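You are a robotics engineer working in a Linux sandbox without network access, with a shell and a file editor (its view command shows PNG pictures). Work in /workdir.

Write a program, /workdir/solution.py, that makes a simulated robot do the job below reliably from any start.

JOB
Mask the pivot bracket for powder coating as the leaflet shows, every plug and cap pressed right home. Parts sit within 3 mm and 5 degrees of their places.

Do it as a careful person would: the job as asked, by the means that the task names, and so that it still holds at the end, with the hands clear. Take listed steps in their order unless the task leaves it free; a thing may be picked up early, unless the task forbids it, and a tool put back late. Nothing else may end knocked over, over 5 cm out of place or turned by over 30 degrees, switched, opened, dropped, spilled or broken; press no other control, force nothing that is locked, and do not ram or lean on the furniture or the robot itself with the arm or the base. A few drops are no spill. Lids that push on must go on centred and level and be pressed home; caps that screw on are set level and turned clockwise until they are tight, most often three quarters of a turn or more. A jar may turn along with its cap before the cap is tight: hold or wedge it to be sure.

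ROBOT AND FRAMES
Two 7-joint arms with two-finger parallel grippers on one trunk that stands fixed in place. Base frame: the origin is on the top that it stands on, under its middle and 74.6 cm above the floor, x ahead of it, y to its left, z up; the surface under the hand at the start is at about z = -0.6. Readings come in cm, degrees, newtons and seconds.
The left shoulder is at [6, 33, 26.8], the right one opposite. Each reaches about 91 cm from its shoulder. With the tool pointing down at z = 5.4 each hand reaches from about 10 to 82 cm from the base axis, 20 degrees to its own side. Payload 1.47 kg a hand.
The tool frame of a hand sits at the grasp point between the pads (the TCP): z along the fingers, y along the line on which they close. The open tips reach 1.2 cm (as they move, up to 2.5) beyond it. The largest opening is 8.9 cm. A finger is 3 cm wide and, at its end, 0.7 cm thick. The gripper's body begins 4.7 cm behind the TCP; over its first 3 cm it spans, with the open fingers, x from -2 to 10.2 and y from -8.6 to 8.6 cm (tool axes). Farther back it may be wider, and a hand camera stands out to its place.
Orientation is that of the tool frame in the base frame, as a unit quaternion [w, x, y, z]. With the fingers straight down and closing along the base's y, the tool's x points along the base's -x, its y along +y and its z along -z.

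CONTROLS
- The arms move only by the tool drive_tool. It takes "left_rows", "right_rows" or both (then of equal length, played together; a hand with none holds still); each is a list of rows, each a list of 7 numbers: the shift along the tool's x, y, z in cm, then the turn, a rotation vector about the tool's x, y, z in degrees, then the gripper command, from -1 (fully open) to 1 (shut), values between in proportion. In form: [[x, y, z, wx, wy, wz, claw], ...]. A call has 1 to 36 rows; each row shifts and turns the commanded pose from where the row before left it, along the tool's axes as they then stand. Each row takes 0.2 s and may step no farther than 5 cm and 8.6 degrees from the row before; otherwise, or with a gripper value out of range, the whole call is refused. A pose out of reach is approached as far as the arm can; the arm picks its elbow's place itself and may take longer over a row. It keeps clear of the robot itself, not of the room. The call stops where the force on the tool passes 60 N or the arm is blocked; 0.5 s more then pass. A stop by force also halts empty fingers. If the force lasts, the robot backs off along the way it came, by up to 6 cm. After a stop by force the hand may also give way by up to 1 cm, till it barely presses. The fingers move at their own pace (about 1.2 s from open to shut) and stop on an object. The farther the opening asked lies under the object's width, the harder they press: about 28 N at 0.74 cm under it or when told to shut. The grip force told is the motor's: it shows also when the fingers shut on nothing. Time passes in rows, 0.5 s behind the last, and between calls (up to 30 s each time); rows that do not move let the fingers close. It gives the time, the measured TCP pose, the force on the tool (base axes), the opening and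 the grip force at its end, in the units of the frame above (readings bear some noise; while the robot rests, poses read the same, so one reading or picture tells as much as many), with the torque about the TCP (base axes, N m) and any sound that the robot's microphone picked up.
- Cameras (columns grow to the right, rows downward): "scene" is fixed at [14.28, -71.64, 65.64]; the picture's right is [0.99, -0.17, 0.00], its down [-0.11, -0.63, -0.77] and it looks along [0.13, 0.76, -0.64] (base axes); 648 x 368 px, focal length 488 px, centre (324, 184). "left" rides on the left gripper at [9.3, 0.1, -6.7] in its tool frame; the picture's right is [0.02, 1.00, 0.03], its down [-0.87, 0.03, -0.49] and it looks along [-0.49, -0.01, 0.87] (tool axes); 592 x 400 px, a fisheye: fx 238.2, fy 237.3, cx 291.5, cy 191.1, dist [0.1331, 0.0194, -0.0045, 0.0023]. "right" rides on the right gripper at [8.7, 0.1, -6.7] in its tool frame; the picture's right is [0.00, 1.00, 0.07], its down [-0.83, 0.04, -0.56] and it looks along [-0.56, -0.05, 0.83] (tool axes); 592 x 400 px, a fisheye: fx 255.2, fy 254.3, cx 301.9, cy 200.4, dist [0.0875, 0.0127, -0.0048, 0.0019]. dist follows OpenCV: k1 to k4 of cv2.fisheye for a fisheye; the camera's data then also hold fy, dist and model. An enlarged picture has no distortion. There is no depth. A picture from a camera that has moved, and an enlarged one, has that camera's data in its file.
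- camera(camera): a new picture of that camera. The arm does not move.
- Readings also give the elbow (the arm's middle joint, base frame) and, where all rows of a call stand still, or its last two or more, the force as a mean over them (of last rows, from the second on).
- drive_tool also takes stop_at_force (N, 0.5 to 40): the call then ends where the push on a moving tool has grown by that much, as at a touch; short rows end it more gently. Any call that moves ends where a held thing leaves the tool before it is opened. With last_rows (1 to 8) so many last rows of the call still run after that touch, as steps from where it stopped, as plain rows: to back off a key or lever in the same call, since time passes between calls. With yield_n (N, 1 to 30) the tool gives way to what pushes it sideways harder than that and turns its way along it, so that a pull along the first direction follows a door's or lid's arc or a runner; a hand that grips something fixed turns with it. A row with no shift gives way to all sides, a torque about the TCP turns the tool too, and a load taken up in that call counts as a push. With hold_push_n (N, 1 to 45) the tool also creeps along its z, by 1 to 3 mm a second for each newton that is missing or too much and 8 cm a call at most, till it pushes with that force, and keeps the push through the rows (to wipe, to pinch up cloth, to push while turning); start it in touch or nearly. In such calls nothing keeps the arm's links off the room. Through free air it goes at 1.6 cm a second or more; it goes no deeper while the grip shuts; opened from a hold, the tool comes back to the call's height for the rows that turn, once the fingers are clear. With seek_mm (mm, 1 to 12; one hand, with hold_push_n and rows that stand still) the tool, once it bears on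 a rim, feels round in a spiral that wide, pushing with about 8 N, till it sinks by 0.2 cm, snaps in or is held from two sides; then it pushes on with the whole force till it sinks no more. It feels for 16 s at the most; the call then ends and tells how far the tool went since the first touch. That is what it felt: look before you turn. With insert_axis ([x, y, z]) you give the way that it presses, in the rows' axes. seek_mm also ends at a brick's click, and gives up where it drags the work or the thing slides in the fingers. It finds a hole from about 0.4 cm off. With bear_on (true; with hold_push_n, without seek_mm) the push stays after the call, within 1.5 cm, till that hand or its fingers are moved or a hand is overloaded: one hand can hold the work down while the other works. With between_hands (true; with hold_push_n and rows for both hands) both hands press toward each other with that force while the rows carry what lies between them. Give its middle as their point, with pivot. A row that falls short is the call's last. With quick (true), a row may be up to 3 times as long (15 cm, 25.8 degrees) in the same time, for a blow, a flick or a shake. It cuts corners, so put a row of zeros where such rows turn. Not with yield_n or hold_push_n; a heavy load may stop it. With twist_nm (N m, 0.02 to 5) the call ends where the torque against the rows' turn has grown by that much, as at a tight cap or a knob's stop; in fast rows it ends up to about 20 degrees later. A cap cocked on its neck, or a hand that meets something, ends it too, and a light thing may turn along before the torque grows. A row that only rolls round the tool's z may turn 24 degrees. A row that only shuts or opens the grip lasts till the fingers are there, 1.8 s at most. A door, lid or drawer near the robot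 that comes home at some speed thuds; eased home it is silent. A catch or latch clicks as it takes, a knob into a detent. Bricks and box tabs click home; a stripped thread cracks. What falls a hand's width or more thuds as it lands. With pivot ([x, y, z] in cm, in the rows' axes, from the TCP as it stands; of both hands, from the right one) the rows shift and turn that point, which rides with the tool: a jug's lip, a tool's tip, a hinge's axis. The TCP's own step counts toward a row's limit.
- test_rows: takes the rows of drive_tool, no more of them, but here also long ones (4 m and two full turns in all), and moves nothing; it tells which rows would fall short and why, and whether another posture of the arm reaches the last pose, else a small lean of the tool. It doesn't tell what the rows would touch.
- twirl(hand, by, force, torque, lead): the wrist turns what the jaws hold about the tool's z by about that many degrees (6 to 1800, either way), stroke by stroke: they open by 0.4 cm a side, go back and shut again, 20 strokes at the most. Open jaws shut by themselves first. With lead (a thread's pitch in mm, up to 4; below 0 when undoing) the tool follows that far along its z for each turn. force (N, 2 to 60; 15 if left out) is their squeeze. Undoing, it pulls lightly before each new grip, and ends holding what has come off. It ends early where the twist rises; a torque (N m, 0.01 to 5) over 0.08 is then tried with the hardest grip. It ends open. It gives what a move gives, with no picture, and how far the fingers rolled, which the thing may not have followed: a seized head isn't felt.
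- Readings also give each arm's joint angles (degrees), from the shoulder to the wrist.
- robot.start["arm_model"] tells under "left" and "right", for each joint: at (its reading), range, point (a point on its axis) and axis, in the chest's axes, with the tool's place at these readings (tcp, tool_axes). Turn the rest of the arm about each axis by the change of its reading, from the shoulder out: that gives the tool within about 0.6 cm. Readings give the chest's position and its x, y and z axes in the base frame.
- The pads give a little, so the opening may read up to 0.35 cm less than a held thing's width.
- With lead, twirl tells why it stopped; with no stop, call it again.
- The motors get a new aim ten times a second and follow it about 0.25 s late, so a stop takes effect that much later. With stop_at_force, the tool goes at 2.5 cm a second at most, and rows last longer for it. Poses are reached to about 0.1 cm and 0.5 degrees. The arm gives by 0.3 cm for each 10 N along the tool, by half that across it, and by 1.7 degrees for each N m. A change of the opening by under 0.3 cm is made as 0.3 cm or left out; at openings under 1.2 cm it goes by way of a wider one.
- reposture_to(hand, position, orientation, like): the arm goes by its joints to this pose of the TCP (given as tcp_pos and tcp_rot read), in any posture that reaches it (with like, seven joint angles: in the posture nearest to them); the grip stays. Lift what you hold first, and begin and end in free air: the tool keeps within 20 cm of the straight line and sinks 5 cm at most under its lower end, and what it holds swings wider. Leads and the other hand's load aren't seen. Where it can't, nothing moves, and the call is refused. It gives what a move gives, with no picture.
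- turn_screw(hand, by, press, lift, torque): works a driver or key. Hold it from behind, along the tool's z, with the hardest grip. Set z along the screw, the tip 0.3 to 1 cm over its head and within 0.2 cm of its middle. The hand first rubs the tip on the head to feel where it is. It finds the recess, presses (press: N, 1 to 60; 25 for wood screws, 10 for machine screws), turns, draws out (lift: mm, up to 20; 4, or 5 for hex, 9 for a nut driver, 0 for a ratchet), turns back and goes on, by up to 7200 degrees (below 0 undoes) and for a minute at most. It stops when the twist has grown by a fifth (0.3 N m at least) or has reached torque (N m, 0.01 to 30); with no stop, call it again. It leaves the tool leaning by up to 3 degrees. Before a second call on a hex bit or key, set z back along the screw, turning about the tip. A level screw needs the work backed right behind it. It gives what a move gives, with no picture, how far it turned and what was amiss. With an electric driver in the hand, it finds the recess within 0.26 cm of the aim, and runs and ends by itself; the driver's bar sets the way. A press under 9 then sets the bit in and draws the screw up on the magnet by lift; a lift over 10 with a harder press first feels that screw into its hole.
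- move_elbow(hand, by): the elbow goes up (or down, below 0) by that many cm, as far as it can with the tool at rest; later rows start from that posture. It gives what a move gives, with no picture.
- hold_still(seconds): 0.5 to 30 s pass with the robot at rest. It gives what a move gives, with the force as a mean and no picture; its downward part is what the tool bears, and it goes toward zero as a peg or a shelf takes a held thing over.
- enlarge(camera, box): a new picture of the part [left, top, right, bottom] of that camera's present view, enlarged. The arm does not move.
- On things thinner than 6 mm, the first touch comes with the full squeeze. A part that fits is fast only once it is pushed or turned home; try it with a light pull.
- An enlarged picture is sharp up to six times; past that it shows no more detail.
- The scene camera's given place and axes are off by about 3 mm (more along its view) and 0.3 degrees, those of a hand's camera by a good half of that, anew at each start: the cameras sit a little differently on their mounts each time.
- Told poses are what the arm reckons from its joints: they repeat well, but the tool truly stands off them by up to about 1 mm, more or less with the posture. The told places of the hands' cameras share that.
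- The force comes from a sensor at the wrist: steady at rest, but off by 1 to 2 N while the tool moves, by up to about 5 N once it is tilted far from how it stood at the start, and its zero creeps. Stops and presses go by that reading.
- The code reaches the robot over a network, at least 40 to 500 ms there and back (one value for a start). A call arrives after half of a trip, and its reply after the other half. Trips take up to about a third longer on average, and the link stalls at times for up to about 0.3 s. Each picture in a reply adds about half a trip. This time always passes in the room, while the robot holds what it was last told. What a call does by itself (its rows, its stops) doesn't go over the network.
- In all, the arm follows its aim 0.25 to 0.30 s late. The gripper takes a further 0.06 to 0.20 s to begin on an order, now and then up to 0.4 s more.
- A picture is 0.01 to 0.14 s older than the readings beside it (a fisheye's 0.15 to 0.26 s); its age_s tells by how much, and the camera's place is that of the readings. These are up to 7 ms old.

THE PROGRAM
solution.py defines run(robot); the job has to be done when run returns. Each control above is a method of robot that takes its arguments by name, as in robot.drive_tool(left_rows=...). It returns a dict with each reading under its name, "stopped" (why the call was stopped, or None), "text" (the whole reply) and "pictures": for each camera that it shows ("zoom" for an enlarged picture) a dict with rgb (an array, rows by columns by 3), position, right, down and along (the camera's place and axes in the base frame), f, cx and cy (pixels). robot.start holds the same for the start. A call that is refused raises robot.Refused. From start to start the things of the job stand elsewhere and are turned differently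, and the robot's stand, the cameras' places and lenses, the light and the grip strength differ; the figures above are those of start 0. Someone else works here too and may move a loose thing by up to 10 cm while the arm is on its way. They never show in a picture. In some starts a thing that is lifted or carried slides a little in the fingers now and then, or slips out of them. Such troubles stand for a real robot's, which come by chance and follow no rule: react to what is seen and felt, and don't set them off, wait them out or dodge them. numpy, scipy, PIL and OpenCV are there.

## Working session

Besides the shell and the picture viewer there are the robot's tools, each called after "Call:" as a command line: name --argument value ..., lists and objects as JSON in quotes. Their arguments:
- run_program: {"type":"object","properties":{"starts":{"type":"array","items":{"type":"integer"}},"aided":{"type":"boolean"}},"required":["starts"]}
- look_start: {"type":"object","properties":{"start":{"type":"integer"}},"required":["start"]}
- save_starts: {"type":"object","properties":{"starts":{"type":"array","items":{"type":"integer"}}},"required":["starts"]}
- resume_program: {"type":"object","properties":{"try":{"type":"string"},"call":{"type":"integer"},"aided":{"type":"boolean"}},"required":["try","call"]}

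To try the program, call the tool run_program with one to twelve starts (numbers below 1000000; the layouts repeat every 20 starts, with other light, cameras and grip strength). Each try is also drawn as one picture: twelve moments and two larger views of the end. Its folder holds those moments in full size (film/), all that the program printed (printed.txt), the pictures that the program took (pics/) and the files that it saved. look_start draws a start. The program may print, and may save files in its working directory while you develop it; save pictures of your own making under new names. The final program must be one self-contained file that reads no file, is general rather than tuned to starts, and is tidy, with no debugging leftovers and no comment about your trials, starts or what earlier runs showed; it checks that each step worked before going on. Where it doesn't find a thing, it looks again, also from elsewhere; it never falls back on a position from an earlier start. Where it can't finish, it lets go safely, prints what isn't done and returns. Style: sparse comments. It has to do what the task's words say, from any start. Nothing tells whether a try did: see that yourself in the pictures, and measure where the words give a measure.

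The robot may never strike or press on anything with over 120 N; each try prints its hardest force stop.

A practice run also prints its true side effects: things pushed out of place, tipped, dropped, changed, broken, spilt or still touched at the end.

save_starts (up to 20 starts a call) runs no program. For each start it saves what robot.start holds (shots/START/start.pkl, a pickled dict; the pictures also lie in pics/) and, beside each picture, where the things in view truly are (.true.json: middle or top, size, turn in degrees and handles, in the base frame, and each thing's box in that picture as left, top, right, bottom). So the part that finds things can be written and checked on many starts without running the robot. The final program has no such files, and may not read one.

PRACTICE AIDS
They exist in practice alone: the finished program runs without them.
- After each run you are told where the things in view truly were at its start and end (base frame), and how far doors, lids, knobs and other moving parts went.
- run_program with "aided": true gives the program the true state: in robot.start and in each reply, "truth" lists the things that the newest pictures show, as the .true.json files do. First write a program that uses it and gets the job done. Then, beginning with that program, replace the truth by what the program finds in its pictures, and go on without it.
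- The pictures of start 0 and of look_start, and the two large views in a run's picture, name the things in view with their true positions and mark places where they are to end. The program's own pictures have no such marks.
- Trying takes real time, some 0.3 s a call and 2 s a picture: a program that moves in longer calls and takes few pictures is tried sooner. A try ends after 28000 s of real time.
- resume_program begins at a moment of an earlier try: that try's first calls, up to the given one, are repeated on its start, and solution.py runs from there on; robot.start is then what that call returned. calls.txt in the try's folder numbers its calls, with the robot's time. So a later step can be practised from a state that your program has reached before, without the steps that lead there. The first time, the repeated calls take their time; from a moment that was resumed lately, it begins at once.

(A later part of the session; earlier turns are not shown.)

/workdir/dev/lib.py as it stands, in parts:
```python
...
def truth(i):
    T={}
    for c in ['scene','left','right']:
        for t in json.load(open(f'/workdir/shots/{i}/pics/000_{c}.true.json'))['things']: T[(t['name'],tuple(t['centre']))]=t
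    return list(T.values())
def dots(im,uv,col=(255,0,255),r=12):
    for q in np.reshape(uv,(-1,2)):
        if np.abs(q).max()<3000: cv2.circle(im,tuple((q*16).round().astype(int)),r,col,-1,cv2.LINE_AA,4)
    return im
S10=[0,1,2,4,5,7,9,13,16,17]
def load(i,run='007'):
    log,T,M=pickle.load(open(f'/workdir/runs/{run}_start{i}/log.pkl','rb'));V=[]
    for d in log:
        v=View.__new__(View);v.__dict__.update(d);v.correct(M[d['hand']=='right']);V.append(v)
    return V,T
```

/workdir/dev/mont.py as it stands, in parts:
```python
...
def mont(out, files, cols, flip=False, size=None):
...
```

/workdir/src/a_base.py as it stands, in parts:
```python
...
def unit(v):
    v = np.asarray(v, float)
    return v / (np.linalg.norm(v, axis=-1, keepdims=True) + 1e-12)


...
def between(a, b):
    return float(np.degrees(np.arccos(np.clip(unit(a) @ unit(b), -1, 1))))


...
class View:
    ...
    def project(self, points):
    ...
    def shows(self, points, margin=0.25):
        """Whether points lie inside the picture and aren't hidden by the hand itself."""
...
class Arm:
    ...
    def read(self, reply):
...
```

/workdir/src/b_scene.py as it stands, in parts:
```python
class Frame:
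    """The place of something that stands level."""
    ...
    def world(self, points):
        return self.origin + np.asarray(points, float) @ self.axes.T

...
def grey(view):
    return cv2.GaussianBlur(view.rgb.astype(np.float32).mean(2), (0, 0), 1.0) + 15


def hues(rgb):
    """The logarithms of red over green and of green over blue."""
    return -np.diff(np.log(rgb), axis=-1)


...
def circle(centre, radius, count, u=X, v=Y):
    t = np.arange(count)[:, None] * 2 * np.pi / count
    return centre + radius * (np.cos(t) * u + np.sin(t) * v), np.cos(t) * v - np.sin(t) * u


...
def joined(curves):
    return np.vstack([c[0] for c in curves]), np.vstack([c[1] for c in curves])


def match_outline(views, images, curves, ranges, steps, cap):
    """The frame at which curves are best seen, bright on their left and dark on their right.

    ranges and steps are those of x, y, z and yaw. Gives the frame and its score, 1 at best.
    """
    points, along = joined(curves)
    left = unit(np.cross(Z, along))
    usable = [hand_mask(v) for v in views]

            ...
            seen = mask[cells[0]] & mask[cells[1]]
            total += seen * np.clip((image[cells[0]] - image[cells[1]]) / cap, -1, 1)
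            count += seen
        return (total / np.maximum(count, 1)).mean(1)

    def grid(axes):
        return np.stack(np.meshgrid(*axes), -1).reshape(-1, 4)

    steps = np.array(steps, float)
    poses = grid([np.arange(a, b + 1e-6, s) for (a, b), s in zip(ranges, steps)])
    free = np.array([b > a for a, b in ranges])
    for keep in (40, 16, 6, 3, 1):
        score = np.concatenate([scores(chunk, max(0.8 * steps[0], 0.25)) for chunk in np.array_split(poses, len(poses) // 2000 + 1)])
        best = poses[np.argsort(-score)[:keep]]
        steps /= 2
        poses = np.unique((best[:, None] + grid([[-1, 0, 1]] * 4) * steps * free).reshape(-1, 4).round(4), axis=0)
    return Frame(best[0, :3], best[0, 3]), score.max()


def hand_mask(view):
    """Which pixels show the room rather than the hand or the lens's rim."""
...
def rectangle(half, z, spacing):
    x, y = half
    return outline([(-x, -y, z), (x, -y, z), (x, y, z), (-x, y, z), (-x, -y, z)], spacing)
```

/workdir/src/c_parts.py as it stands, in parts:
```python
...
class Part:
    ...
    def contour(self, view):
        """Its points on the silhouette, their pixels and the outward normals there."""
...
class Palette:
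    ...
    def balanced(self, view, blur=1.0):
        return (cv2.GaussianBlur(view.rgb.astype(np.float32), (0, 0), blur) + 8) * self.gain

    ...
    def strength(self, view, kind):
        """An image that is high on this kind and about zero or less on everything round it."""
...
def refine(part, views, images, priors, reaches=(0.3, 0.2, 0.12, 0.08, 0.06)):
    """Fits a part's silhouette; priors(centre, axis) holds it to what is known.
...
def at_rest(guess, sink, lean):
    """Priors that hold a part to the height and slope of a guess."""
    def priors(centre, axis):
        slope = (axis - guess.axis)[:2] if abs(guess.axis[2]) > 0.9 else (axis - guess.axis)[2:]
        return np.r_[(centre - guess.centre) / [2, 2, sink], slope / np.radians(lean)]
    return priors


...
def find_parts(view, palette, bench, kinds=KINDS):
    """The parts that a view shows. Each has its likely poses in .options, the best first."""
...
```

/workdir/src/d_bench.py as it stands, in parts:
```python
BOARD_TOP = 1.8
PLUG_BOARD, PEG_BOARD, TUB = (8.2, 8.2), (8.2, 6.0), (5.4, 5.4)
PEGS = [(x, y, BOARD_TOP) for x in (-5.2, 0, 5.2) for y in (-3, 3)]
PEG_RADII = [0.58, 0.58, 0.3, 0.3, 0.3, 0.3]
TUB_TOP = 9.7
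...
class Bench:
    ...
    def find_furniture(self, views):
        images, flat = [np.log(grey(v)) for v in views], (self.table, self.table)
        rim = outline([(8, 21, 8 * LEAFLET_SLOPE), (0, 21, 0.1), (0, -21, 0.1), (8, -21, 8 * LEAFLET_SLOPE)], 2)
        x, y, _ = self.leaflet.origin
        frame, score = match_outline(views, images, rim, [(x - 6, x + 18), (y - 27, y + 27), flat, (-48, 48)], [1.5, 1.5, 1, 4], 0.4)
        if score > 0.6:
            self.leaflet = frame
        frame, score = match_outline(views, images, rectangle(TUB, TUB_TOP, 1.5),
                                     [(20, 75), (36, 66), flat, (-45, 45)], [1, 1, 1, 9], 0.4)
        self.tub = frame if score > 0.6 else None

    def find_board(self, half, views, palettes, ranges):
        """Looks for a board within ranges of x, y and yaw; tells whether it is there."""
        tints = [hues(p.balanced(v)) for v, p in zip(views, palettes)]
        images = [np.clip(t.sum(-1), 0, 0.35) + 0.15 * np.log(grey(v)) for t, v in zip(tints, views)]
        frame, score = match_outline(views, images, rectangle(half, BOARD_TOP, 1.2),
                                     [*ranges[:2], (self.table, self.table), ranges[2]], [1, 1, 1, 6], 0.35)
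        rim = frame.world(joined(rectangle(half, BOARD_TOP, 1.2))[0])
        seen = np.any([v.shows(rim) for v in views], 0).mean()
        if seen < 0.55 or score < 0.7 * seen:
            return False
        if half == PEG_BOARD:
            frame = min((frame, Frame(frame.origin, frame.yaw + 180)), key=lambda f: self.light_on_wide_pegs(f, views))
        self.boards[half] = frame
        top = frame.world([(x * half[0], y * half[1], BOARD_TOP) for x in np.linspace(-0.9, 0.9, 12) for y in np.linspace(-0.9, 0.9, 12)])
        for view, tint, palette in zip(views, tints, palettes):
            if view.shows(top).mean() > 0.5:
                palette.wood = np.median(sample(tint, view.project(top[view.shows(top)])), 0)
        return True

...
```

```bash
cd /workdir && cat dev/exp.py dev/lib.py dev/t6.py dev/mont.py
```

```text
import pickle,time
def run(robot):
    F=open('out.txt','w');log=[]
    def P(*a): print(*a,file=F,flush=True)
    def keep(tag,a,v,**k):
        log.append(dict(v.__dict__,tag=tag,hand=a.side,**k));return v
    A=[Arm(robot,h) for h in ('left','right')]
    T={}
    def note(r):
        for t in r['truth']: T[(t['name'],tuple(t['centre']))]=t
    note(robot.start)
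    def home(a): a.travel(*a.viewpoint(np.array([32,a.sign*35,0]),-a.sign*100,20,42),32);a.unwind()
    V=[]
    for a in A:
        home(a);V.append(keep('fish',a,a.snapshot()));note(a.reply)
        for x in (17,45): keep('tile',a,a.zoom(np.array([x,a.sign*36,0]),17))
    for a in A:
        a.travel(*a.viewpoint(np.array([32,a.sign*10,0]),-a.sign*110,20,42),32);V.append(keep('fish',a,a.snapshot()))
        for x in (17,45): keep('tile',a,a.zoom(np.array([x,a.sign*12,0]),17))
        if a.side=='left': f,s=search_bracket(V);P(f.origin,f.yaw,s)
        W=[]
        for yaw,tilt in ((20,30),(90,10),(160,-25),(160,5)):
            a.travel(*a.viewpoint(f.world([0,0,3]),f.yaw-a.sign*yaw,tilt,27),20)
            W.append(keep('br',a,a.zoom(f.world([0,0,3]),14)));P(a.joints);note(a.reply)
        g,m,ag=fit_bracket(W,f,a.mount);P('fit',g.origin.round(2),round(g.yaw,2),round(g.scale,4),m.round(2),ag);a.mount=m
        home(a)
    for a,word in zip(A,('plug','cap')):
        parts=[t for t in T.values() if t['name'].endswith(word)]
        seen=set()
        for t in parts:
            key=(t['name'],t['tilt']>0)
            if key in seen and not (word=='cap' and (t['tilt']>0 or 'thin' in t['name'])): continue
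            seen.add(key);c=np.array(t['centre'])
            near=np.linalg.norm((c-a.shoulder)[:2])<22
            yaw=a.bearing(c)-a.sign*(40 if near else 100)
            try:
                a.travel(*a.viewpoint(c,yaw,0 if near else 25,25),15)
                keep('wide',a,a.zoom(c,11),t=t);keep('top',a,a.zoom(c,3),t=t)
                a.travel(c+[0,0,8],yaw,-15 if near else 0,10)
                keep('near',a,a.zoom(c,3),t=t,truth=a.reply['truth']);note(a.reply)
                a.shift(Z*8)
            except Blocked as e: P('blocked',c,e,a.joints);home(a)
        home(a)
    pickle.dump((log,list(T.values()),[a.mount for a in A]),open('log.pkl','wb'))
import pickle,time,json,glob,sys
sys.path.insert(0,'/workdir/dev')
for _f in sorted(glob.glob('/workdir/src/*.py')): exec(compile(open(_f).read(),_f,'exec'))
from mont import mont
np.set_printoptions(suppress=True,linewidth=200,precision=2)
def start_views(i):
    s=pickle.load(open(f'/workdir/shots/{i}/start.pkl','rb'))
    class R: start=s
    o=[]
    for h in ('left','right'):
        a=Arm(R,h);o.append(View(s['pictures'][h],a.tcp,a.axes,8.88,a.mount))
    return o
def truth(i):
    T={}
    for c in ['scene','left','right']:
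        for t in json.load(open(f'/workdir/shots/{i}/pics/000_{c}.true.json'))['things']: T[(t['name'],tuple(t['centre']))]=t
    return list(T.values())
def dots(im,uv,col=(255,0,255),r=12):
    for q in np.reshape(uv,(-1,2)):
        if np.abs(q).max()<3000: cv2.circle(im,tuple((q*16).round().astype(int)),r,col,-1,cv2.LINE_AA,4)
    return im
S10=[0,1,2,4,5,7,9,13,16,17]
def load(i,run='007'):
    log,T,M=pickle.load(open(f'/workdir/runs/{run}_start{i}/log.pkl','rb'));V=[]
    for d in log:
        v=View.__new__(View);v.__dict__.update(d);v.correct(M[d['hand']=='right']);V.append(v)
    return V,T
from lib import *
def setup(i):
    V,T=load(i);w=open(f'/workdir/runs/007_start{i}/out.txt').read().split('fit')[1].replace('[',' ').replace(']',' ').split()
    tb=[t['foot_top_z'][0] for t in T if 'board' in t['name']][0]
    f=Frame([float(w[0]),float(w[1]),tb+2.4],float(w[3]))
    for h in ('left','right'):
        g,m,ag=calibrate([v for v in V if v.tag=='br' and v.hand==h],f,tb+2.4)
        for v in V:
            if v.hand==h: v.correct(m)
    b=Bench(g)
    P={h:Palette([v for v in V if v.tag=='tile' and v.hand==h]) for h in ('left','right')}
    F=[v for v in V if v.tag=='fish'];b.find_furniture(F)
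    for half,yr in ((PLUG_BOARD,(-5,55)),(PEG_BOARD,(-58,0))):
        b.find_board(half,F,[P[v.hand] for v in F],[(8,60),yr,(0,84 if half==PLUG_BOARD else 174)])
    return V,T,b,P
if __name__=='__main__':
  ims=[];out={}
  for i in S10:
    t0=time.time();V,T,b,P=setup(i);out[i]=(V,T,b,P);s=''
    for n,f,per in (('plug board',b.boards.get(PLUG_BOARD),90),('peg board',b.boards.get(PEG_BOARD),360),('leaflet',b.leaflet,90),('offcuts tub',b.tub,90)):
        t=[t for t in T if t['name']==n]
        if t and f: s+=f" {n[:4]} {f.local(t[0]['centre'])[:2]} {(f.yaw-t[0]['yaw']+per/2)%per-per/2:.1f}"
        else: s+=f' {n[:4]} {bool(t)} {f and f.origin[:2].round()}'
    print(i,s,P['left'].wood,P['right'].wood,round(time.time()-t0))
  pickle.dump(out,open('cache.pkl','wb'))
import sys, numpy as np
from PIL import Image
def mont(out, files, cols, flip=False, size=None):
    ims=[Image.open(f).convert('RGB') if isinstance(f,str) else Image.fromarray(f) for f in files]
    if flip: ims=[i.rotate(180) for i in ims]
    if size: ims=[i.resize((size,int(size*i.height/i.width)),Image.LANCZOS) for i in ims]
    w=max(i.width for i in ims);h=max(i.height for i in ims)
    rows=(len(ims)+cols-1)//cols
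    M=Image.new('RGB',(w*cols,h*rows))
    for k,i in enumerate(ims): M.paste(i,((k%cols)*w,(k//cols)*h))
    M.save(out)
if __name__=='__main__':
    a=sys.argv[1:]
    flip='-f' in a
    size=[int(x[2:]) for x in a if x.startswith('-s')]
    a=[x for x in a if not x.startswith('-')]
    mont(a[0],a[2:],int(a[1]),flip,size[0] if size else None)
```

```bash
cd /workdir/dev && cat > t7.py <<'E'
from lib import *
D=pickle.load(open('cache.pkl','rb'))
ims=[]
for i in (0,4):
    V,T,b,P=D[i]
    F=[v for v in V if v.tag=='fish']
    for v in F[:2]:
        t=hues(P[v.hand].balanced(v))
        im=np.clip(t.sum(-1),0,0.35)+0.15*np.log(grey(v))
        m=hand_mask(v)
        a=v.rgb.copy()
        for tt in T:
            if 'board' in tt['name']:
                half=PLUG_BOARD if 'plug' in tt['name'] else PEG_BOARD
                f=Frame([*tt['centre'][:2],b.table],tt['yaw'])
                dots(a,v.project(f.world(joined(rectangle(half,1.8,1.2))[0])))
        g=np.clip((im-0.5)*350,0,255).astype(np.uint8)
        ims+=[a,np.dstack([g,g,np.where(m,g,200).astype(np.uint8)])]
    print([ (t['name'],t['centre'],t['size'],t['yaw']) for t in T if 'board' in t['name'] or 'tub' in t['name']])
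mont('a.png',ims,2)
E
python3 t7.py
```

```text
[('plug board', [25.6, 30.5, 0.3], [16.4, 16.4, 1.8], -56.0), ('peg board', [26.4, -26.4, 0.8], [16.4, 12.0, 2.8], -70.0), ('offcuts tub', [62.0, 57.9, 4.2], [11.5, 11.6, 9.5], -104.0)]
[('plug board', [21.4, 11.8, 0.8], [16.4, 16.4, 1.8], -86.0), ('peg board', [25.9, -42.5, 1.3], [16.4, 12.0, 2.8], -101.0), ('offcuts tub', [63.6, 38.3, 4.8], [11.1, 11.6, 9.9], -105.0)]
```

View /workdir/dev/a.png

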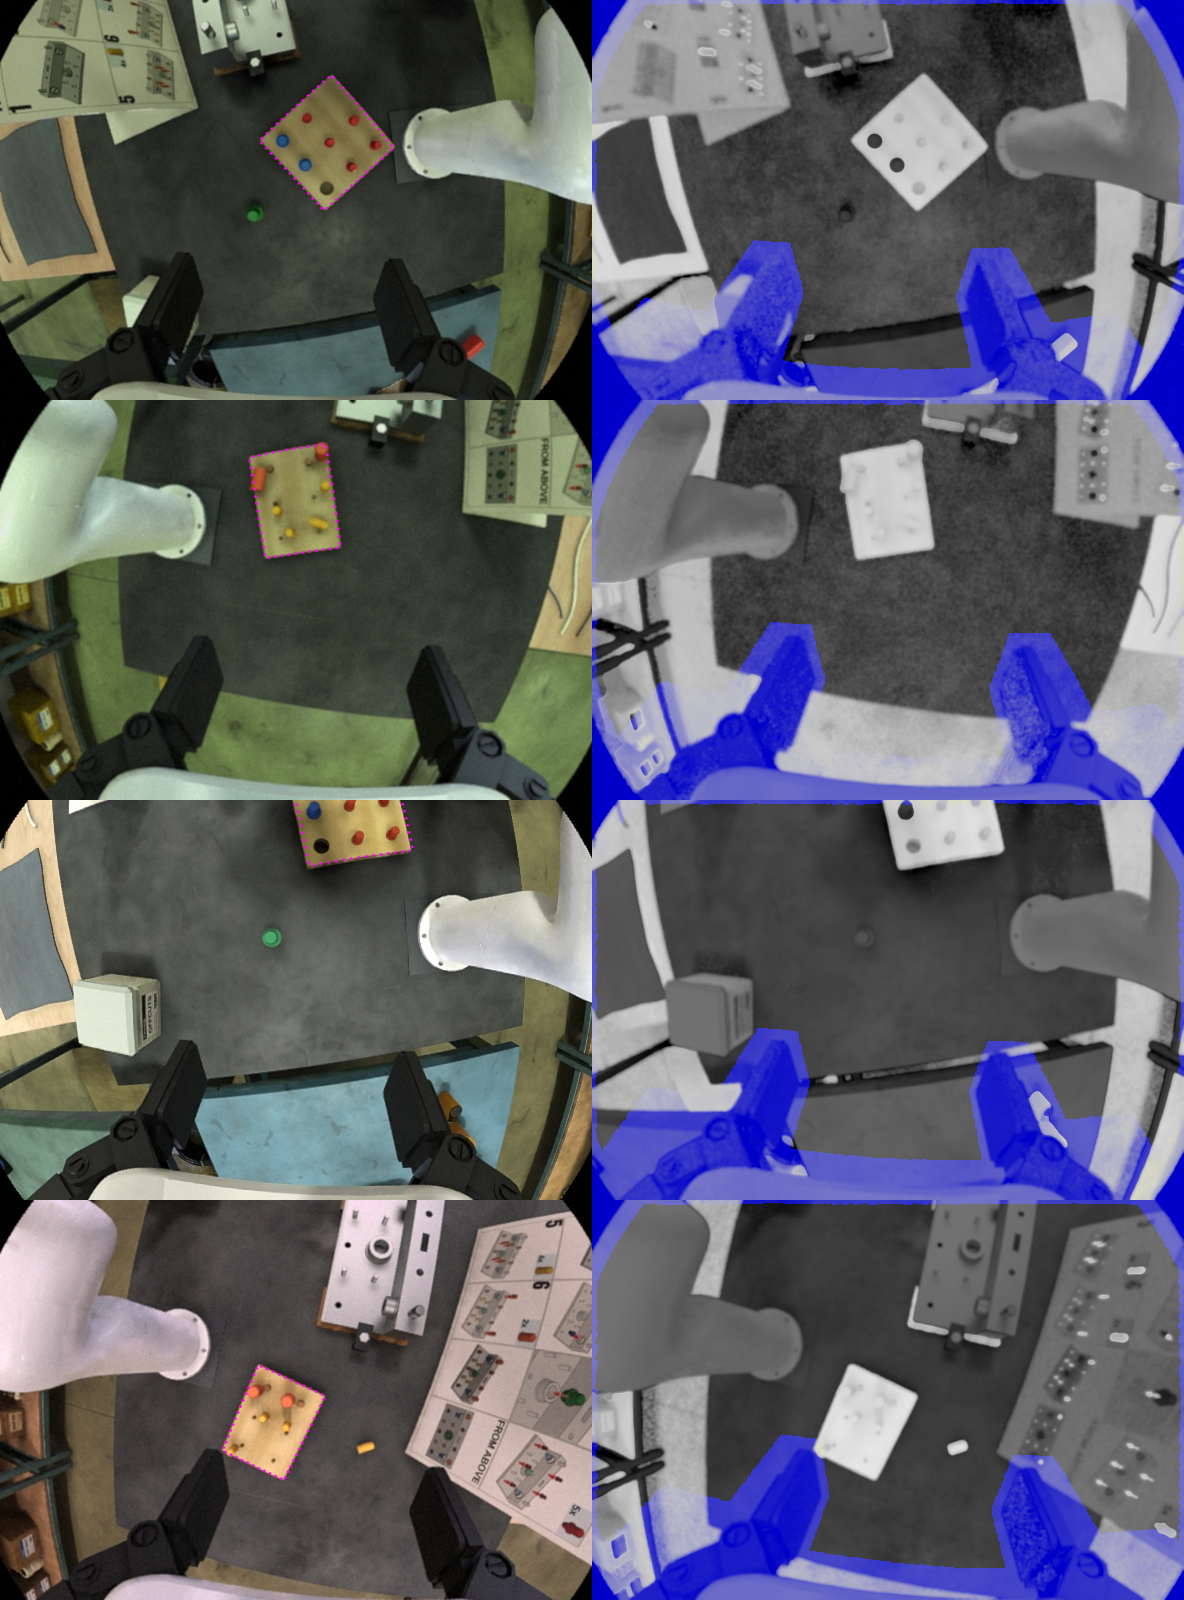

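```bash
cd /workdir/dev && cat > t7.py <<'E'
from lib import *
D=pickle.load(open('cache.pkl','rb'))
for i in (0,4,7,13):
    V,T,b,P=D[i]
    F=[v for v in V if v.tag=='fish']
    images=[np.clip(hues(P[v.hand].balanced(v)).sum(-1),0,0.35)+0.15*np.log(grey(v)) for v in F]
    for half,yr,n in ((PLUG_BOARD,(-5,55),'plug board'),(PEG_BOARD,(-58,0),'peg board')):
        t0=time.time()
        f,s=match_outline(F,images,rectangle(half,1.8,1.2),[(8,60),yr,(b.table,b.table),(0,174)],[1,1,1,6],0.35)
        print(i,n,f.origin,f.yaw,s,[ (t['centre'],t['yaw']) for t in T if t['name']==n],time.time()-t0)
E
python3 t7.py
```

```text
0 plug board [24.94 30.56 -0.59] 34.125 0.4600172632656592 [([25.6, 30.5, 0.3], -56.0)] 4.096375226974487
0 peg board [ 26.19 -26.75  -0.59] 110.25 0.4378913024378319 [([26.4, -26.4, 0.8], -70.0)] 3.4506819248199463
4 plug board [21.56 11.19 -0.11] 94.5 0.57015526674942 [([21.4, 11.8, 0.8], -86.0)] 4.0252485275268555
4 peg board [ 25.94 -42.25  -0.11] 79.125 0.5727269727736711 [([25.9, -42.5, 1.3], -101.0)] 3.588670492172241
7 plug board [19.81 13.62 -0.7 ] 82.125 0.5259449898853096 [([20.1, 14.2, 0.2], -97.0)] 3.564431667327881
7 peg board [ 38.88 -36.81  -0.7 ] 103.125 0.5689584435957173 [([38.9, -36.7, 0.7], -77.0)] 3.186896800994873
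13 plug board [25.5  16.56 -0.91] 58.875 0.6403408058076386 [([25.5, 16.8, 0.0], -32.0)] 3.8688645362854004
13 peg board [ 39.88 -37.25  -0.91] 130.875 0.48389507048064845 [([39.9, -37.5, 0.5], -48.0)] 3.3483316898345947
```

```bash
cd /workdir && python3 - <<'E'
import re
p='src/b_scene.py';s=open(p).read()
old=s[s.index('def match_outline'):s.index('    def grid(axes)')]
new='''def match_outline(views, images, curves, ranges, steps, cap, depth=0):
    """The frame at which curves are best seen, bright on their left and dark on their right.

    ranges and steps are those of x, y, z and yaw; bright sides reach down from the curves by depth.
    Gives the frame and its score, 1 at best.
    """
    points, along = joined(curves)
    left = unit(np.cross(Z, along))
    masked = [np.where(hand_mask(v), image, np.nan) for v, image in zip(views, images)]

    def darkest(view, image, spots):
        cells = [np.clip(np.rint(view.project(spots - d * Z)).astype(int), 0, np.array(image.shape[::-1]) - 1) for d in {0, depth}]
        return np.min([image[c[..., 1], c[..., 0]] for c in cells], 0)

    def scores(poses, reach):
        c, s = np.cos(np.radians(poses[:, 3:])), np.sin(np.radians(poses[:, 3:]))
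        inner, outer = [np.stack([c * p[:, 0] - s * p[:, 1], s * p[:, 0] + c * p[:, 1], 0 * c + p[:, 2]], -1) + poses[:, None, :3]
                        for p in (points + reach * left, points - reach * left)]
        drop = np.clip([(darkest(v, m, inner) - darkest(v, m, outer)) / cap for v, m in zip(views, masked)], -1, 1)
        return (np.nansum(drop, 0) / np.maximum(np.isfinite(drop).sum(0), 1)).mean(1)

'''
s=s.replace(old,new);open(p,'w').write(s)
p='src/d_bench.py';s=open(p).read()
s=s.replace("[1, 1, 1, 9], 0.4)","[1.5, 1.5, 1, 10], 0.4, TUB_TOP)").replace("[1, 1, 1, 6], 0.35)","[1.5, 1.5, 1, 9], 0.35, BOARD_TOP)")
s=s.replace("        self.tub = frame if","        print('tub',frame.origin,score)\n        self.tub = frame if").replace("        if seen < 0.55","        print(seen,score)\n        if seen < 0.55")
open(p,'w').write(s)
E
cd dev && python3 t6.py
```

```text
tub [73.16 41.34 -0.59] 0.344786562025547
1.0 0.4469427569503231
1.0 0.4710509012142818
0  plug True None peg  True None leaf [ 9.66 -0.12] 1.0 offc True None [0.15 0.35] [0.15 0.35] 5
tub [64.81 45.84 -0.1 ] 0.3447450324892998
1.0 0.8162479941688833
1.0 0.8145567040145397
1  plug [0.12 0.  ] 0.8 peg  [ 0.02 -0.03] -179.9 leaf [9.47 0.01] 0.5 offc True None [0.03 0.36] [0.   0.39] 5
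tub [65.09 50.53 -0.4 ] 0.34375
1.0 0.7091448228983651
1.0 0.6664011485315859
2  plug [-0.06  0.14] 0.5 peg  True None leaf [ 9.52 -0.09] -0.2 offc True None [0.09 0.24] [0.15 0.35] 5
tub [64.06 38.53 -0.11] 0.7406087294220924
1.0 0.6410268562003261
0.92 0.6365614676475525
4  plug True None peg  True None leaf [ 9.49 -0.12] -0.5 offc [-0.38 -0.35] -0.6 [0.15 0.35] [0.15 0.35] 5
tub [71.66 34.59 -0.31] 0.6306726951152086
1.0 0.5792202008888125
1.0 0.5914953994750977
5  plug True None peg  True None leaf [ 9.49 -0.13] 0.5 offc [-0.02 -0.2 ] 0.1 [0.15 0.35] [0.15 0.35] 5
tub [72.41 42.47 -0.7 ] 0.319871973246336
1.0 0.642534335454305
1.0 0.5985012360165517
7  plug True None peg  True None leaf [9.5  0.18] -0.5 offc True None [0.15 0.35] [0.15 0.35] 5
tub [38.09 50.62 -0.6 ] 0.825091041624546
1.0 0.5583135194278189
1.0 0.5321982608735562
9  plug True None peg  True None leaf [9.7  0.03] -0.5 offc [0.04 0.06] -0.1 [0.15 0.35] [0.15 0.35] 5
tub [30.5  47.25 -0.91] 0.8621413744986057
1.0 0.7880358124772708
1.0 0.6050525835156441
13  plug [0.11 0.1 ] -0.1 peg  True None leaf [ 9.51 -0.07] -0.8 offc [-0.03 -0.04] -0.2 [0.21 0.17] [0.29 0.23] 6
tub [43.34 34.59 -0.29] 0.5220311097800732
0.9464285714285714 0.48373797221020576
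1.0 0.5844516265392303
16  plug True None peg  True None leaf [9.39 0.08] -0.2 offc True None [0.15 0.35] [0.15 0.35] 6
tub [71.38 39.   -0.81] 0.3244290016591549
1.0 0.7448783920456966
1.0 0.5974579567462206
17  plug [-0.02  0.07] 0.0 peg  True None leaf [9.77 0.14] 0.0 offc True None [0.02 0.37] [0.15 0.35] 6
```

```bash
cd /workdir && python3 - <<'E'
p='src/b_scene.py';s=open(p).read()
s=s.replace("    steps = np.array(steps, float)\n","    coarse, steps = steps[0], np.array(steps, float)\n").replace("return Frame(best[0, :3], best[0, 3]), score.max()","return Frame(best[0, :3], best[0, 3]), scores(best, 0.5 * coarse)[0]")
open(p,'w').write(s)
E
cd dev && python3 t6.py; python3 - <<'E'
import sys;sys.path.insert(0,'/workdir/dev')
from lib import *
for i in range(20): print(i,[(t['centre'],t['size']) for t in truth(i) if 'tub' in t['name']],end='; ')
print(set(t['name'] for i in range(20) for t in truth(i)))
E
```

```text
tub [73.16 41.34 -0.59] 0.35377003997564316
1.0 0.8511364992175784
1.0 0.9342957373460135
0  plug [-0.1  -0.43] 0.9 peg  [0.22 0.34] 0.2 leaf [ 9.66 -0.12] 1.0 offc True None [0.09 0.34] [0.08 0.42] 5
tub [64.81 45.84 -0.1 ] 0.3041771501302719
1.0 1.0
1.0 0.9811020141839981
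1  plug [0.12 0.  ] 0.8 peg  [ 0.02 -0.03] -179.9 leaf [9.47 0.01] 0.5 offc True None [0.03 0.36] [0.   0.39] 5
tub [65.09 50.53 -0.4 ] 0.28125
1.0 0.9927280981625829
1.0 0.975744079053402
2  plug [-0.06  0.14] 0.5 peg  [0.04 0.05] 1.0 leaf [ 9.52 -0.09] -0.2 offc True None [0.09 0.24] [0.09 0.22] 6
tub [64.06 38.53 -0.11] 0.7422708123922348
1.0 0.9988315282833008
0.92 0.9182578635215759
4  plug [-0.1   0.03] 0.5 peg  [0.04 0.1 ] -0.2 leaf [ 9.49 -0.12] -0.5 offc [-0.38 -0.35] -0.6 [0.16 0.32] [0.22 0.22] 5
tub [71.66 34.59 -0.31] 0.7639365866780281
1.0 0.8952835913570155
1.0 0.9567564344406128
5  plug [ 0.05 -0.  ] 1.1 peg  [0.03 0.1 ] 0.0 leaf [ 9.49 -0.13] 0.5 offc [-0.02 -0.2 ] 0.1 [0.13 0.23] [0.14 0.32] 5
tub [72.41 42.47 -0.7 ] 0.3268190547823906
1.0 0.9855933870588031
1.0 0.9575345692411065
7  plug [ 0.21 -0.08] -0.9 peg  [0.29 0.09] -0.1 leaf [9.5  0.18] -0.5 offc True None [0.11 0.38] [0.03 0.35] 5
tub [38.09 50.62 -0.6 ] 0.9651110246777534
1.0 0.9397947937250137
1.0 0.9202120476961135
9  plug [-0.1  -0.25] -0.2 peg  [-0.01 -0.2 ] -0.2 leaf [9.7  0.03] -0.5 offc [0.04 0.06] -0.1 [0.05 0.42] [0.21 0.39] 5
tub [30.5  47.25 -0.91] 0.9585934914648533
1.0 0.9594635693799881
1.0 0.9774085199832916
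13  plug [0.11 0.1 ] -0.1 peg  [0.1  0.07] 0.2 leaf [ 9.51 -0.07] -0.8 offc [-0.03 -0.04] -0.2 [0.21 0.17] [0.24 0.18] 5
tub [43.34 34.59 -0.29] 0.5766132958233356
0.9464285714285714 0.8204678403036224
1.0 0.9795322871208191
16  plug [-0.19 -0.39] -0.6 peg  [-0.12  0.09] -0.2 leaf [9.39 0.08] -0.2 offc True None [0.19 0.33] [0.11 0.46] 5
tub [71.38 39.   -0.81] 0.323429599404335
1.0 0.9861429525273187
1.0 0.9622384893894196
17  plug [-0.02  0.07] 0.0 peg  [0.21 0.21] -1.0 leaf [9.77 0.14] 0.0 offc True None [0.02 0.37] [0.08 0.36] 5
0 []; 1 []; 2 []; 3 []; 4 []; 5 []; 6 []; 7 []; 8 []; 9 []; 10 []; 11 []; 12 []; 13 []; 14 []; 15 []; 16 [([65.6, 55.2, 4.6], [11.0, 11.6, 9.7])]; 17 []; 18 []; 19 []; {'leaflet', 'peg board', 'small masking plug', 'medium masking plug', 'large masking plug', 'thin masking cap', 'wide masking cap', 'offcuts tub', 'plug board'}
```

```bash
cd /workdir && sed -i "/print('tub'/d;/print(seen,score)/d" src/d_bench.py && sed -i 's/self.tub = frame if score > 0.6/self.tub = frame if score > 0.68/' src/d_bench.py && cd dev && cat > t7.py <<'E'
from lib import *
D=pickle.load(open('cache.pkl','rb'))
ims=[]
for i in (0,1,2,4,7,13):
    V,T,b,P=D[i]
    f=b.boards[PEG_BOARD]
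    v=min([v for v in V if v.tag=='wide' and v.hand=='right'],key=lambda v:np.linalg.norm((v.eye-f.origin)[:2]))
    a=v.rgb.copy()
    for peg,r in zip(PEGS,PEG_RADII): dots(a,v.project(f.world(circle(np.add(peg,Z),r,14)[0])),(0,255,255))
    dots(a,v.project(f.world(joined(rectangle(PEG_BOARD,1.8,1.2))[0])))
    ims.append(a)
mont('a.png',ims,3,size=500)
E
python3 t7.py
```

```text
(no output)
```

View /workdir/dev/a.png

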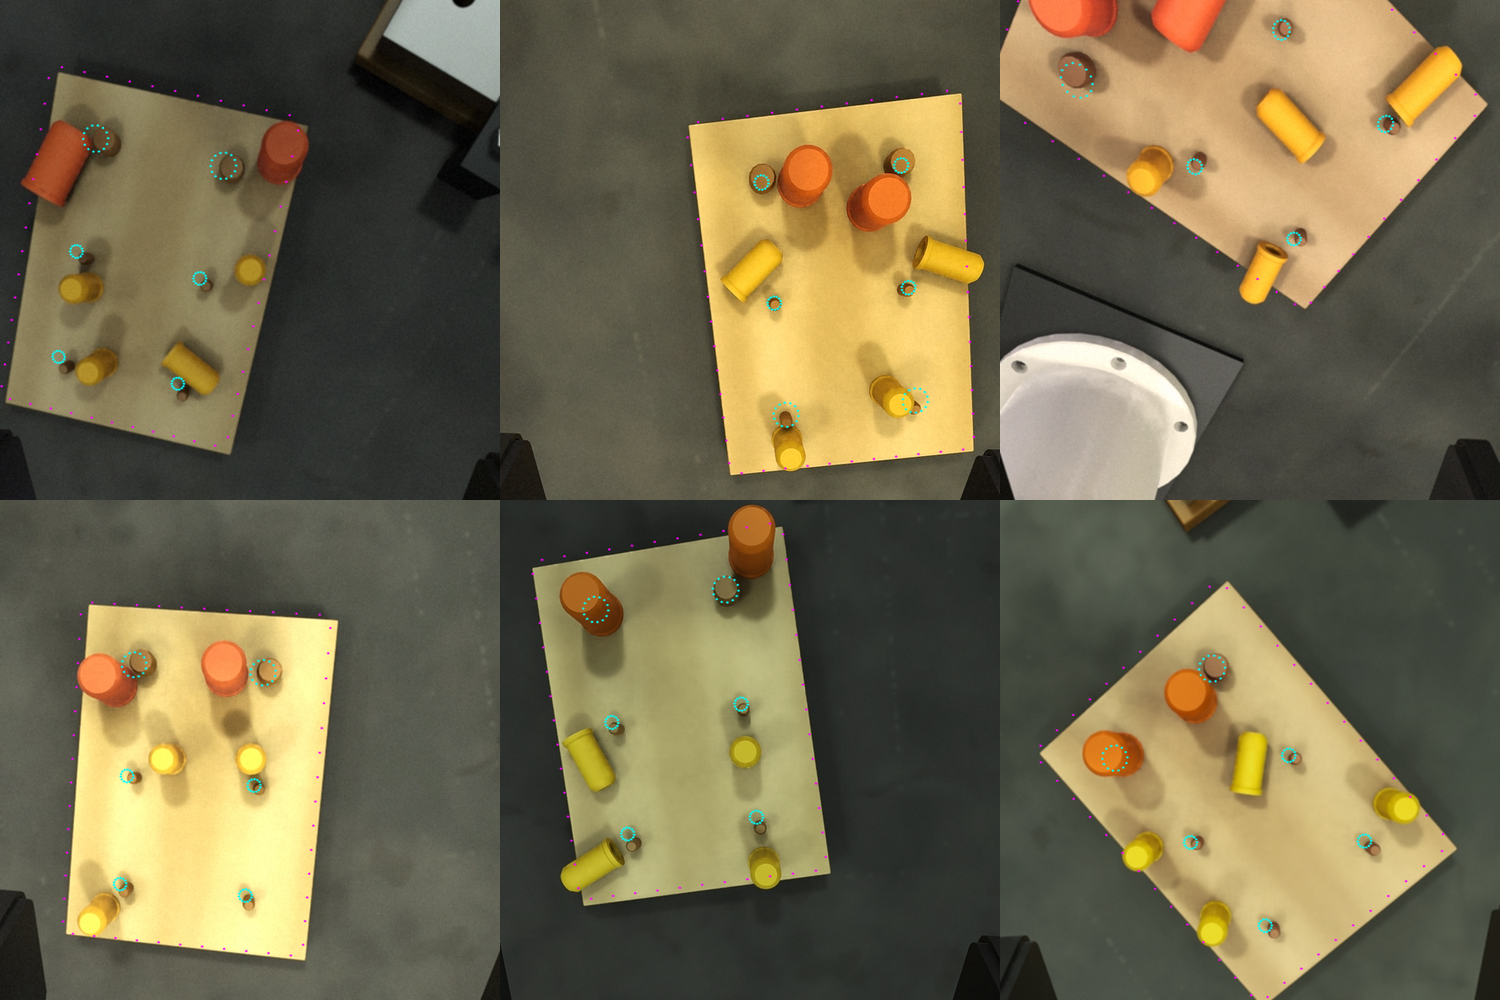

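```bash
cd /workdir/dev && cat > t8.py <<'E'
from lib import *
D=pickle.load(open('cache.pkl','rb'))
NAME={k.name.replace(' ',' masking '):k for k in KINDS}
tag=sys.argv[1]
for i in map(int,sys.argv[2:]):
    V,T,b,P=D[i]
    TP=[t for t in T if t['name'] in NAME]
    for n,v in enumerate(V):
        if v.tag!=tag: continue
        t0=time.time();ps=find_parts(v,P[v.hand],b);used=set();s=''
        for t in TP:
            c=np.array(t['centre'])
            m=[p for p in ps if np.linalg.norm(p.centre-c)<1.5]
            if m:
                p=m[0];used.add(id(p));e=np.linalg.norm(p.centre-c);tl=between(p.axis,-Z)
                bad=p.kind is not NAME[t['name']] or e>0.3 or abs(tl-t['tilt'])>10
                s+=f" [{t['name'][:4]} as {p.kind.name} e{p.centre-c} tilt {tl:.0f}/{t['tilt']} s{p.score:.2f}]" if bad else f' {p.score:.2f}'
            elif v.shows(c+np.array([[2,0,0],[-2,0,0],[0,2,0],[0,-2,0]])).all(): s+=f" MISS {t['name']} {c}"
        for p in ps:
            if id(p) not in used: s+=f' FALSE {p.kind.name} {p.centre} {p.score:.2f}'
        print(i,n,f'{time.time()-t0:.0f}s',s,flush=True)
E
(python3 t8.py tile 0 1 2 4 5 > o1.txt &  python3 t8.py tile 7 9 13 16 17 > o2.txt; wait); cat o1.txt o2.txt
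```

```text
0 1 0s  0.89 0.85 0.87 0.89 0.83 0.85
0 2 0s  0.89 0.88 0.96 0.88
0 4 1s  MISS thin masking cap [ 24.3 -28.7   2.6] MISS thin masking cap [ 26.9 -31.5   2.6] 0.96 0.74
0 5 0s  0.65
0 7 0s  [smal as small plug e[-0.28  0.21  0.01] tilt 0/0 s0.95] [smal as small plug e[-0.28  0.2   0.  ] tilt 0/0 s0.78]
0 8 0s 
0 14 0s  MISS wide masking cap [ 29.  -18.7   2.9] 0.75 FALSE wide cap [ 28.95 -19.29   1.11] 0.96
0 15 0s 
1 1 0s  0.98 0.84
1 2 0s  0.94
1 4 0s  0.71 0.96 0.79
1 5 1s  MISS thin masking cap [ 35.9 -40.    2.3] MISS thin masking cap [ 32.9 -45.8   3. ] 0.82 0.89 FALSE thin cap [ 36.08 -40.43   0.68] 0.87
1 7 0s  0.80 0.81 0.87 0.88 0.85 0.84 0.86
1 8 0s  0.95 0.83
1 14 0s  0.90
1 15 0s 
2 1 0s  0.88
2 2 1s  0.70 0.74 0.88 0.87 0.90 0.81 0.87
2 4 1s  MISS thin masking cap [ 26.9 -35.5   2.1] MISS thin masking cap [ 30.6 -39.5   2.1] MISS thin masking cap [ 22.7 -31.2   2.8] MISS thin masking cap [ 20.5 -37.4   2.1] 0.82 0.81 FALSE thin cap [ 19.98 -37.65   0.38] 0.90 FALSE thin cap [ 30.57 -39.75   0.38] 0.82
2 5 1s  0.80 0.91 FALSE thin cap [ 30.57 -39.77   0.38] 0.78
2 7 0s  0.89
2 8 1s  0.58 0.73 0.79 0.66 0.73 0.84 FALSE wide cap [33.73 32.26  2.48] 0.73
2 14 0s 
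2 15 0s 
4 1 0s 
4 2 0s  0.99
4 4 1s  0.72 0.70 0.69 MISS wide masking cap [ 27.9 -37.5   3.3] MISS wide masking cap [ 22.6 -37.4   3.3] FALSE thin cap [ 25.67 -39.11   2.47] 0.48
4 5 0s  0.75
4 7 1s  0.69 0.78 0.93 0.94 0.93 0.90 0.91
4 8 0s  0.92 0.83
4 14 0s  0.85 FALSE thin cap [15.13  4.3   0.67] 0.55
4 15 0s 
5 1 0s  0.81
5 2 0s  0.94 0.82 0.91 [smal as small plug e[ 0.91 -0.18  0.89] tilt 0/96 s0.46]
5 4 1s  0.76 0.74 0.76 0.74 0.86 MISS wide masking cap [ 25.7 -29.2   3.1] FALSE wide cap [ 25.43 -29.05   1.4 ] 0.96
5 5 0s  0.62 FALSE wide cap [ 31.39 -20.98   0.77] 0.96
5 7 0s  0.92 0.94
5 8 1s  0.80 0.84 0.69 0.85 0.92 0.92
5 14 0s 
5 15 0s 
7 1 0s  0.89 0.92
7 2 0s 
7 4 0s  [thin as thin cap e[-0.64 -0.55 -1.  ] tilt 0/90 s0.51]
7 5 1s  0.75 MISS thin masking cap [ 43.4 -43.    2.4] 0.68 MISS thin masking cap [ 35.4 -43.9   1.7] 0.85 0.87 FALSE thin cap [ 43.97 -43.56   0.7 ] 0.96 FALSE thin cap [ 35.53 -44.47   0.08] 0.89 FALSE wide cap [ 37.52 -21.53   2.78] 0.69
7 7 1s  0.84 0.83 0.97 0.90 0.90 0.88 0.85
7 8 0s  [larg as large plug e[ 0.13 -0.26  0.1 ] tilt 180/0 s0.96]
7 14 0s  0.93
7 15 0s  0.72
9 1 1s  0.82 0.87 0.85 0.84 0.84 0.80
9 2 0s  0.83
9 4 0s 
9 5 1s  0.61 0.60 0.54 MISS thin masking cap [ 36.5 -45.4   2.6] 0.72 0.73 FALSE thin cap [ 36.72 -46.2    0.79] 0.87
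9 7 1s  0.95 0.76 0.70 0.81 0.88 0.90 0.89
9 8 0s 
9 14 0s 
9 15 0s 
13 1 0s  0.80 0.86 0.93 1.00 0.77
13 2 0s  0.92 FALSE thin cap [41.97 54.51 -0.12] 0.60
13 4 0s 
13 5 1s  0.61 MISS thin masking cap [ 46.6 -37.6   2.2] MISS thin masking cap [ 35.3 -39.9   2.2] 0.57 0.83 0.80 FALSE thin cap [ 47.3  -37.85   0.49] 0.88 FALSE thin cap [ 35.44 -40.18   0.49] 0.87
13 7 1s  0.79 0.80 0.81 0.96 0.96 0.98 0.94 0.94
13 8 0s  0.80 0.98
13 14 0s 
13 15 0s  [wide as small plug e[-0.42  0.59  0.09] tilt 0/0 s0.51]
16 1 0s 
16 2 1s  0.64 0.69 0.70 0.87 0.88 0.86 0.91 0.92
16 4 0s  0.63 0.66 0.61
16 5 0s  0.51
16 7 0s 
16 8 0s  [medi as medium plug e[0.18 0.27 0.01] tilt 0/0 s0.53] 0.68 0.69
16 14 0s  0.70 0.69 0.66 0.71 MISS wide masking cap [ 19.1 -11.4   3.2] FALSE wide cap [ 18.6  -11.69   1.42] 0.94
16 15 0s  0.56
17 1 0s  0.89 0.81
17 2 0s  0.76
17 4 0s  0.79 0.97 0.73 0.75 0.84
17 5 0s  0.74 0.71 0.74 0.85
17 7 0s  0.82 0.89 0.91 0.87
17 8 0s  0.78 0.74 0.74
17 14 0s 
17 15 0s  0.79
```

```bash
cd /workdir/dev && cat > t9.py <<'E'
from lib import *
D=pickle.load(open('cache.pkl','rb'))
NAME={k.name.replace(' ',' masking '):k for k in KINDS}
ims={};res=[]
for i in S10:
    V,T,b,P=D[i]
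    for n,v in enumerate(V):
        if v.tag!='near': continue
        top=V[n-1];t=v.t;kind=NAME[t['name']];c=np.array(t['centre']);pal=P[v.hand]
        ps=[p for p in find_parts(V[n-2],pal,b,[kind]) if np.linalg.norm((p.centre-c)[:2])<1.2]
        if not ps: print(i,'none',t['name'],c);continue
        I=[pal.strength(w,kind) for w in (top,v)]
        o=[refine(g,[top,v],I,at_rest(g,1,3)) for g in ps[0].options]
        p=max(o,key=lambda p:p.score)
        res.append((i,kind.name,t['tilt'],p,top,v,pal))
        print(i,kind.name,t['tilt'],p.centre-c,round(between(p.axis,-Z)),np.array(sorted([q.score for q in o])[::-1]))
        key=(kind.name,t['tilt']>0)
        if key not in ims: ims[key]=[dots(w.rgb.copy(),p.contour(w)[1],(0,255,255),24) for w in (top,v)]
mont('a.png',sum(ims.values(),[]),6,size=300)
pickle.dump(res,open('res.pkl','wb'))
E
python3 t9.py | sort -k2,4 | cut -c1-100
```

```text
0 large plug 0 [-0.09 -0.12  0.14] 3 [0.61 0.46]
1 large plug 0 [ 0.05 -0.01  0.13] 2 [0.81 0.52]
13 large plug 0 [-0.05  0.17 -0.22] 0 [0.59 0.59 0.32]
16 large plug 0 [-0.05  0.21 -0.05] 5 [0.5  0.5  0.29]
17 large plug 0 [-0.    0.12 -0.08] 7 [0.6  0.42]
2 large plug 0 [-0.04 -0.11  0.14] 3 [0.66 0.55]
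4 large plug 0 [0.17 0.1  0.03] 1 [0.81 0.52]
5 large plug 0 [-0.06 -0.01  0.25] 5 [0.58 0.57 0.38]
7 large plug 0 [ 0.1  -0.02  0.09] 2 [0.64 0.43]
9 large plug 0 [-0.07 -0.02 -0.14] 0 [0.72 0.72 0.3 ]
0 medium plug 0 [-0.12  0.02  0.14] 3 [0.56 0.55 0.37]
1 medium plug 0 [-0.   -0.04  0.21] 4 [0.63 0.63 0.36]
13 medium plug 0 [-0.08 -0.06  0.12] 4 [0.49 0.48 0.37]
16 medium plug 0 [-0.02  0.04  0.24] 5 [0.46 0.45 0.35]
17 medium plug 0 [-0.02  0.01  0.06] 2 [0.85 0.85 0.38]
2 medium plug 0 [-0.11 -0.03  0.18] 4 [0.69 0.69 0.38]
4 medium plug 0 [ 0.12 -0.1   0.01] 1 [0.78 0.77 0.34]
5 medium plug 0 [0.   0.09 0.13] 3 [0.75 0.74 0.38]
7 medium plug 0 [ 0.05 -0.04  0.02] 3 [0.78 0.78 0.31]
9 medium plug 0 [-0.01 -0.   -0.03] 1 [0.79 0.78 0.37]
17 medium plug 101 [ 0.1  -0.    0.41] 69 [0.33 0.29 0.25 0.24]
2 medium plug 101 [-0.11  0.07 -0.02] 101 [0.66 0.47 0.29 0.25]
5 medium plug 101 [-0.05  0.06  0.06] 101 [0.79 0.48 0.33 0.27]
0 none thin masking cap [ 24.3 -28.7   2.6]
0 none thin masking cap [ 26.9 -31.5   2.6]
2 none thin masking cap [ 22.7 -31.2   2.8]
2 none thin masking cap [ 26.9 -35.5   2.1]
4 none wide masking cap [ 27.9 -37.5   3.3]
0 small plug 0 [-0.08  0.15  0.03] 1 [0.74 0.74 0.23]
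1 small plug 0 [0.06 0.   0.13] 2 [0.87 0.86 0.37]
13 small plug 0 [-0.02 -0.08  0.05] 1 [0.74 0.74 0.19]
16 small plug 0 [-0.11  0.13 -0.06] 3 [0.73 0.72 0.27]
17 small plug 0 [0.01 0.06 0.01] 1 [0.72 0.72 0.18]
2 small plug 0 [-0.14 -0.06  0.05] 1 [0.81 0.52 0.29]
4 small plug 0 [ 0.04 -0.51  1.48] 175 [0.27 0.17 0.17]
5 small plug 0 [-0.03  0.01  0.13] 4 [0.71 0.71 0.29]
7 small plug 0 [ 0.03 -0.08  0.13] 1 [0.67 0.67 0.22]
9 small plug 0 [-0.07 -0.07 -0.04] 1 [0.75 0.74 0.17]
13 small plug 96 [-0.06  0.16 -0.4 ] 94 [0.7  0.33]
17 small plug 96 [-0.22 -0.05  0.34] 95 [0.39 0.28 0.26 0.22]
2 small plug 96 [-0.02 -0.08  0.13] 96 [0.7  0.29]
5 small plug 96 [0.07 0.03 0.01] 96 [0.76 0.29 0.23]
7 small plug 96 [ 0.05  0.05 -0.12] 98 [0.82]
9 small plug 96 [-0.06 -0.06 -0.16] 95 [0.41 0.24 0.21 0.16]
0 thin cap 0 [ 0.02  0.01 -0.07] 1 [0.51 0.25 0.06]
1 thin cap 0 [ 0.01 -0.07  0.01] 1 [0.58 0.33]
1 thin cap 0 [ 0.06 -0.08 -0.06] 1 [0.56 0.35]
13 thin cap 0 [ 0.06 -0.   -0.07] 1 [0.61 0.35 0.23 0.12]
13 thin cap 0 [-0.01 -0.01 -0.02] 0 [0.54 0.4 ]
13 thin cap 0 [-0.03 -0.   -0.2 ] 0 [0.65 0.35 0.24 0.07]
16 thin cap 0 [ 0.08  0.01 -0.13] 1 [0.57 0.39]
16 thin cap 0 [ 0.1  -0.07 -0.55] 178 [0.4 0.4]
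17 thin cap 0 [-0.06  0.02  0.11] 1 [0.53]
17 thin cap 0 [-0.07  0.02  0.  ] 1 [0.57]
17 thin cap 0 [-0.08  0.03  0.03] 1 [0.54]
17 thin cap 0 [-0.16  0.04  0.  ] 2 [0.49]
4 thin cap 0 [ 0.14 -0.    0.01] 1 [0.52 0.36 0.3  0.28 0.21]
4 thin cap 0 [-0.   -0.19 -0.35] 176 [0.38 0.31 0.28 0.21 0.21 0.2 ]
4 thin cap 0 [-0.17 -0.08 -0.43] 178 [0.45 0.44 0.4  0.31 0.25 0.24]
5 thin cap 0 [-0.02  0.01  0.03] 2 [0.68 0.48 0.28]
5 thin cap 0 [-0.06  0.01 -0.01] 3 [0.69 0.55]
5 thin cap 0 [0.03 0.   0.  ] 3 [0.7  0.52]
7 thin cap 0 [-0.03 -0.03 -0.03] 1 [0.56 0.22 0.07]
7 thin cap 0 [-0.04 -0.02 -0.02] 0 [0.59]
9 thin cap 0 [ 0.01 -0.14 -0.1 ] 2 [0.57 0.35]
9 thin cap 0 [-0.02 -0.09 -0.12] 1 [0.53 0.27]
9 thin cap 0 [-0.04 -0.11 -0.25] 2 [0.51]
0 thin cap 90 [-0.07 -0.06 -0.11] 90 [0.56 0.56 0.41 0.41 0.27 0.21]
1 thin cap 90 [ 0.02 -0.09 -0.07] 90 [0.63 0.43 0.38 0.36 0.27 0.23]
1 thin cap 90 [-0.02 -0.1  -0.06] 93 [0.64 0.63 0.41 0.35 0.35 0.33]
13 thin cap 90 [ 0.03  0.01 -0.11] 92 [0.6  0.41 0.39 0.22]
16 thin cap 90 [ 0.01 -0.05 -0.05] 94 [0.56 0.22 0.21 0.19]
16 thin cap 90 [-0.05 -0.18 -0.29] 90 [0.68 0.39]
2 thin cap 90 [ 0.04  0.04 -0.15] 92 [0.59 0.44 0.27 0.26 0.24 0.18]
2 thin cap 90 [-0.25 -0.18 -0.52] 91 [0.52 0.45 0.44 0.4  0.39 0.29]
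4 thin cap 90 [-0.03 -0.02 -0.04] 92 [0.58 0.34]
5 thin cap 90 [ 0.05 -0.    0.04] 92 [0.49 0.37 0.3 ]
7 thin cap 90 [-0.05 -0.04  0.  ] 89 [0.57 0.38 0.23 0.2  0.11 0.03]
7 thin cap 90 [-0.06 -0.04 -0.03] 90 [0.63 0.27 0.17]
9 thin cap 90 [-0.05 -0.05 -0.12] 94 [0.56 0.31 0.24]
0 wide cap 0 [ 0.07 -0.07 -0.11] 2 [0.4  0.34 0.25 0.16]
1 wide cap 0 [ 0.06 -0.12 -0.08] 2 [0.59 0.35]
13 wide cap 0 [ 0.07 -0.03 -0.03] 2 [0.59 0.33]
16 wide cap 0 [-0.02  0.06 -0.4 ] 176 [0.33 0.21 0.13 0.06]
17 wide cap 0 [ 0.   -0.04  0.06] 2 [0.35 0.33]
2 wide cap 0 [-0.08 -0.15 -0.32] 1 [0.62 0.53]
5 wide cap 0 [-0.05 -0.01 -0.05] 2 [0.66 0.54]
7 wide cap 0 [-0.02 -0.12 -0.11] 1 [0.63 0.37]
9 wide cap 0 [ 0.01 -0.14 -0.16] 2 [0.59 0.37]
0 wide cap 90 [-0.08 -0.09 -0.13] 89 [0.61 0.44]
16 wide cap 90 [ 0.06  0.   -0.19] 91 [0.73 0.37 0.22]
2 wide cap 90 [ 0.05 -0.   -0.02] 90 [0.57 0.46 0.24 0.22]
9 wide cap 90 [-0.01 -0.14 -0.25] 92 [0.75 0.38]
```

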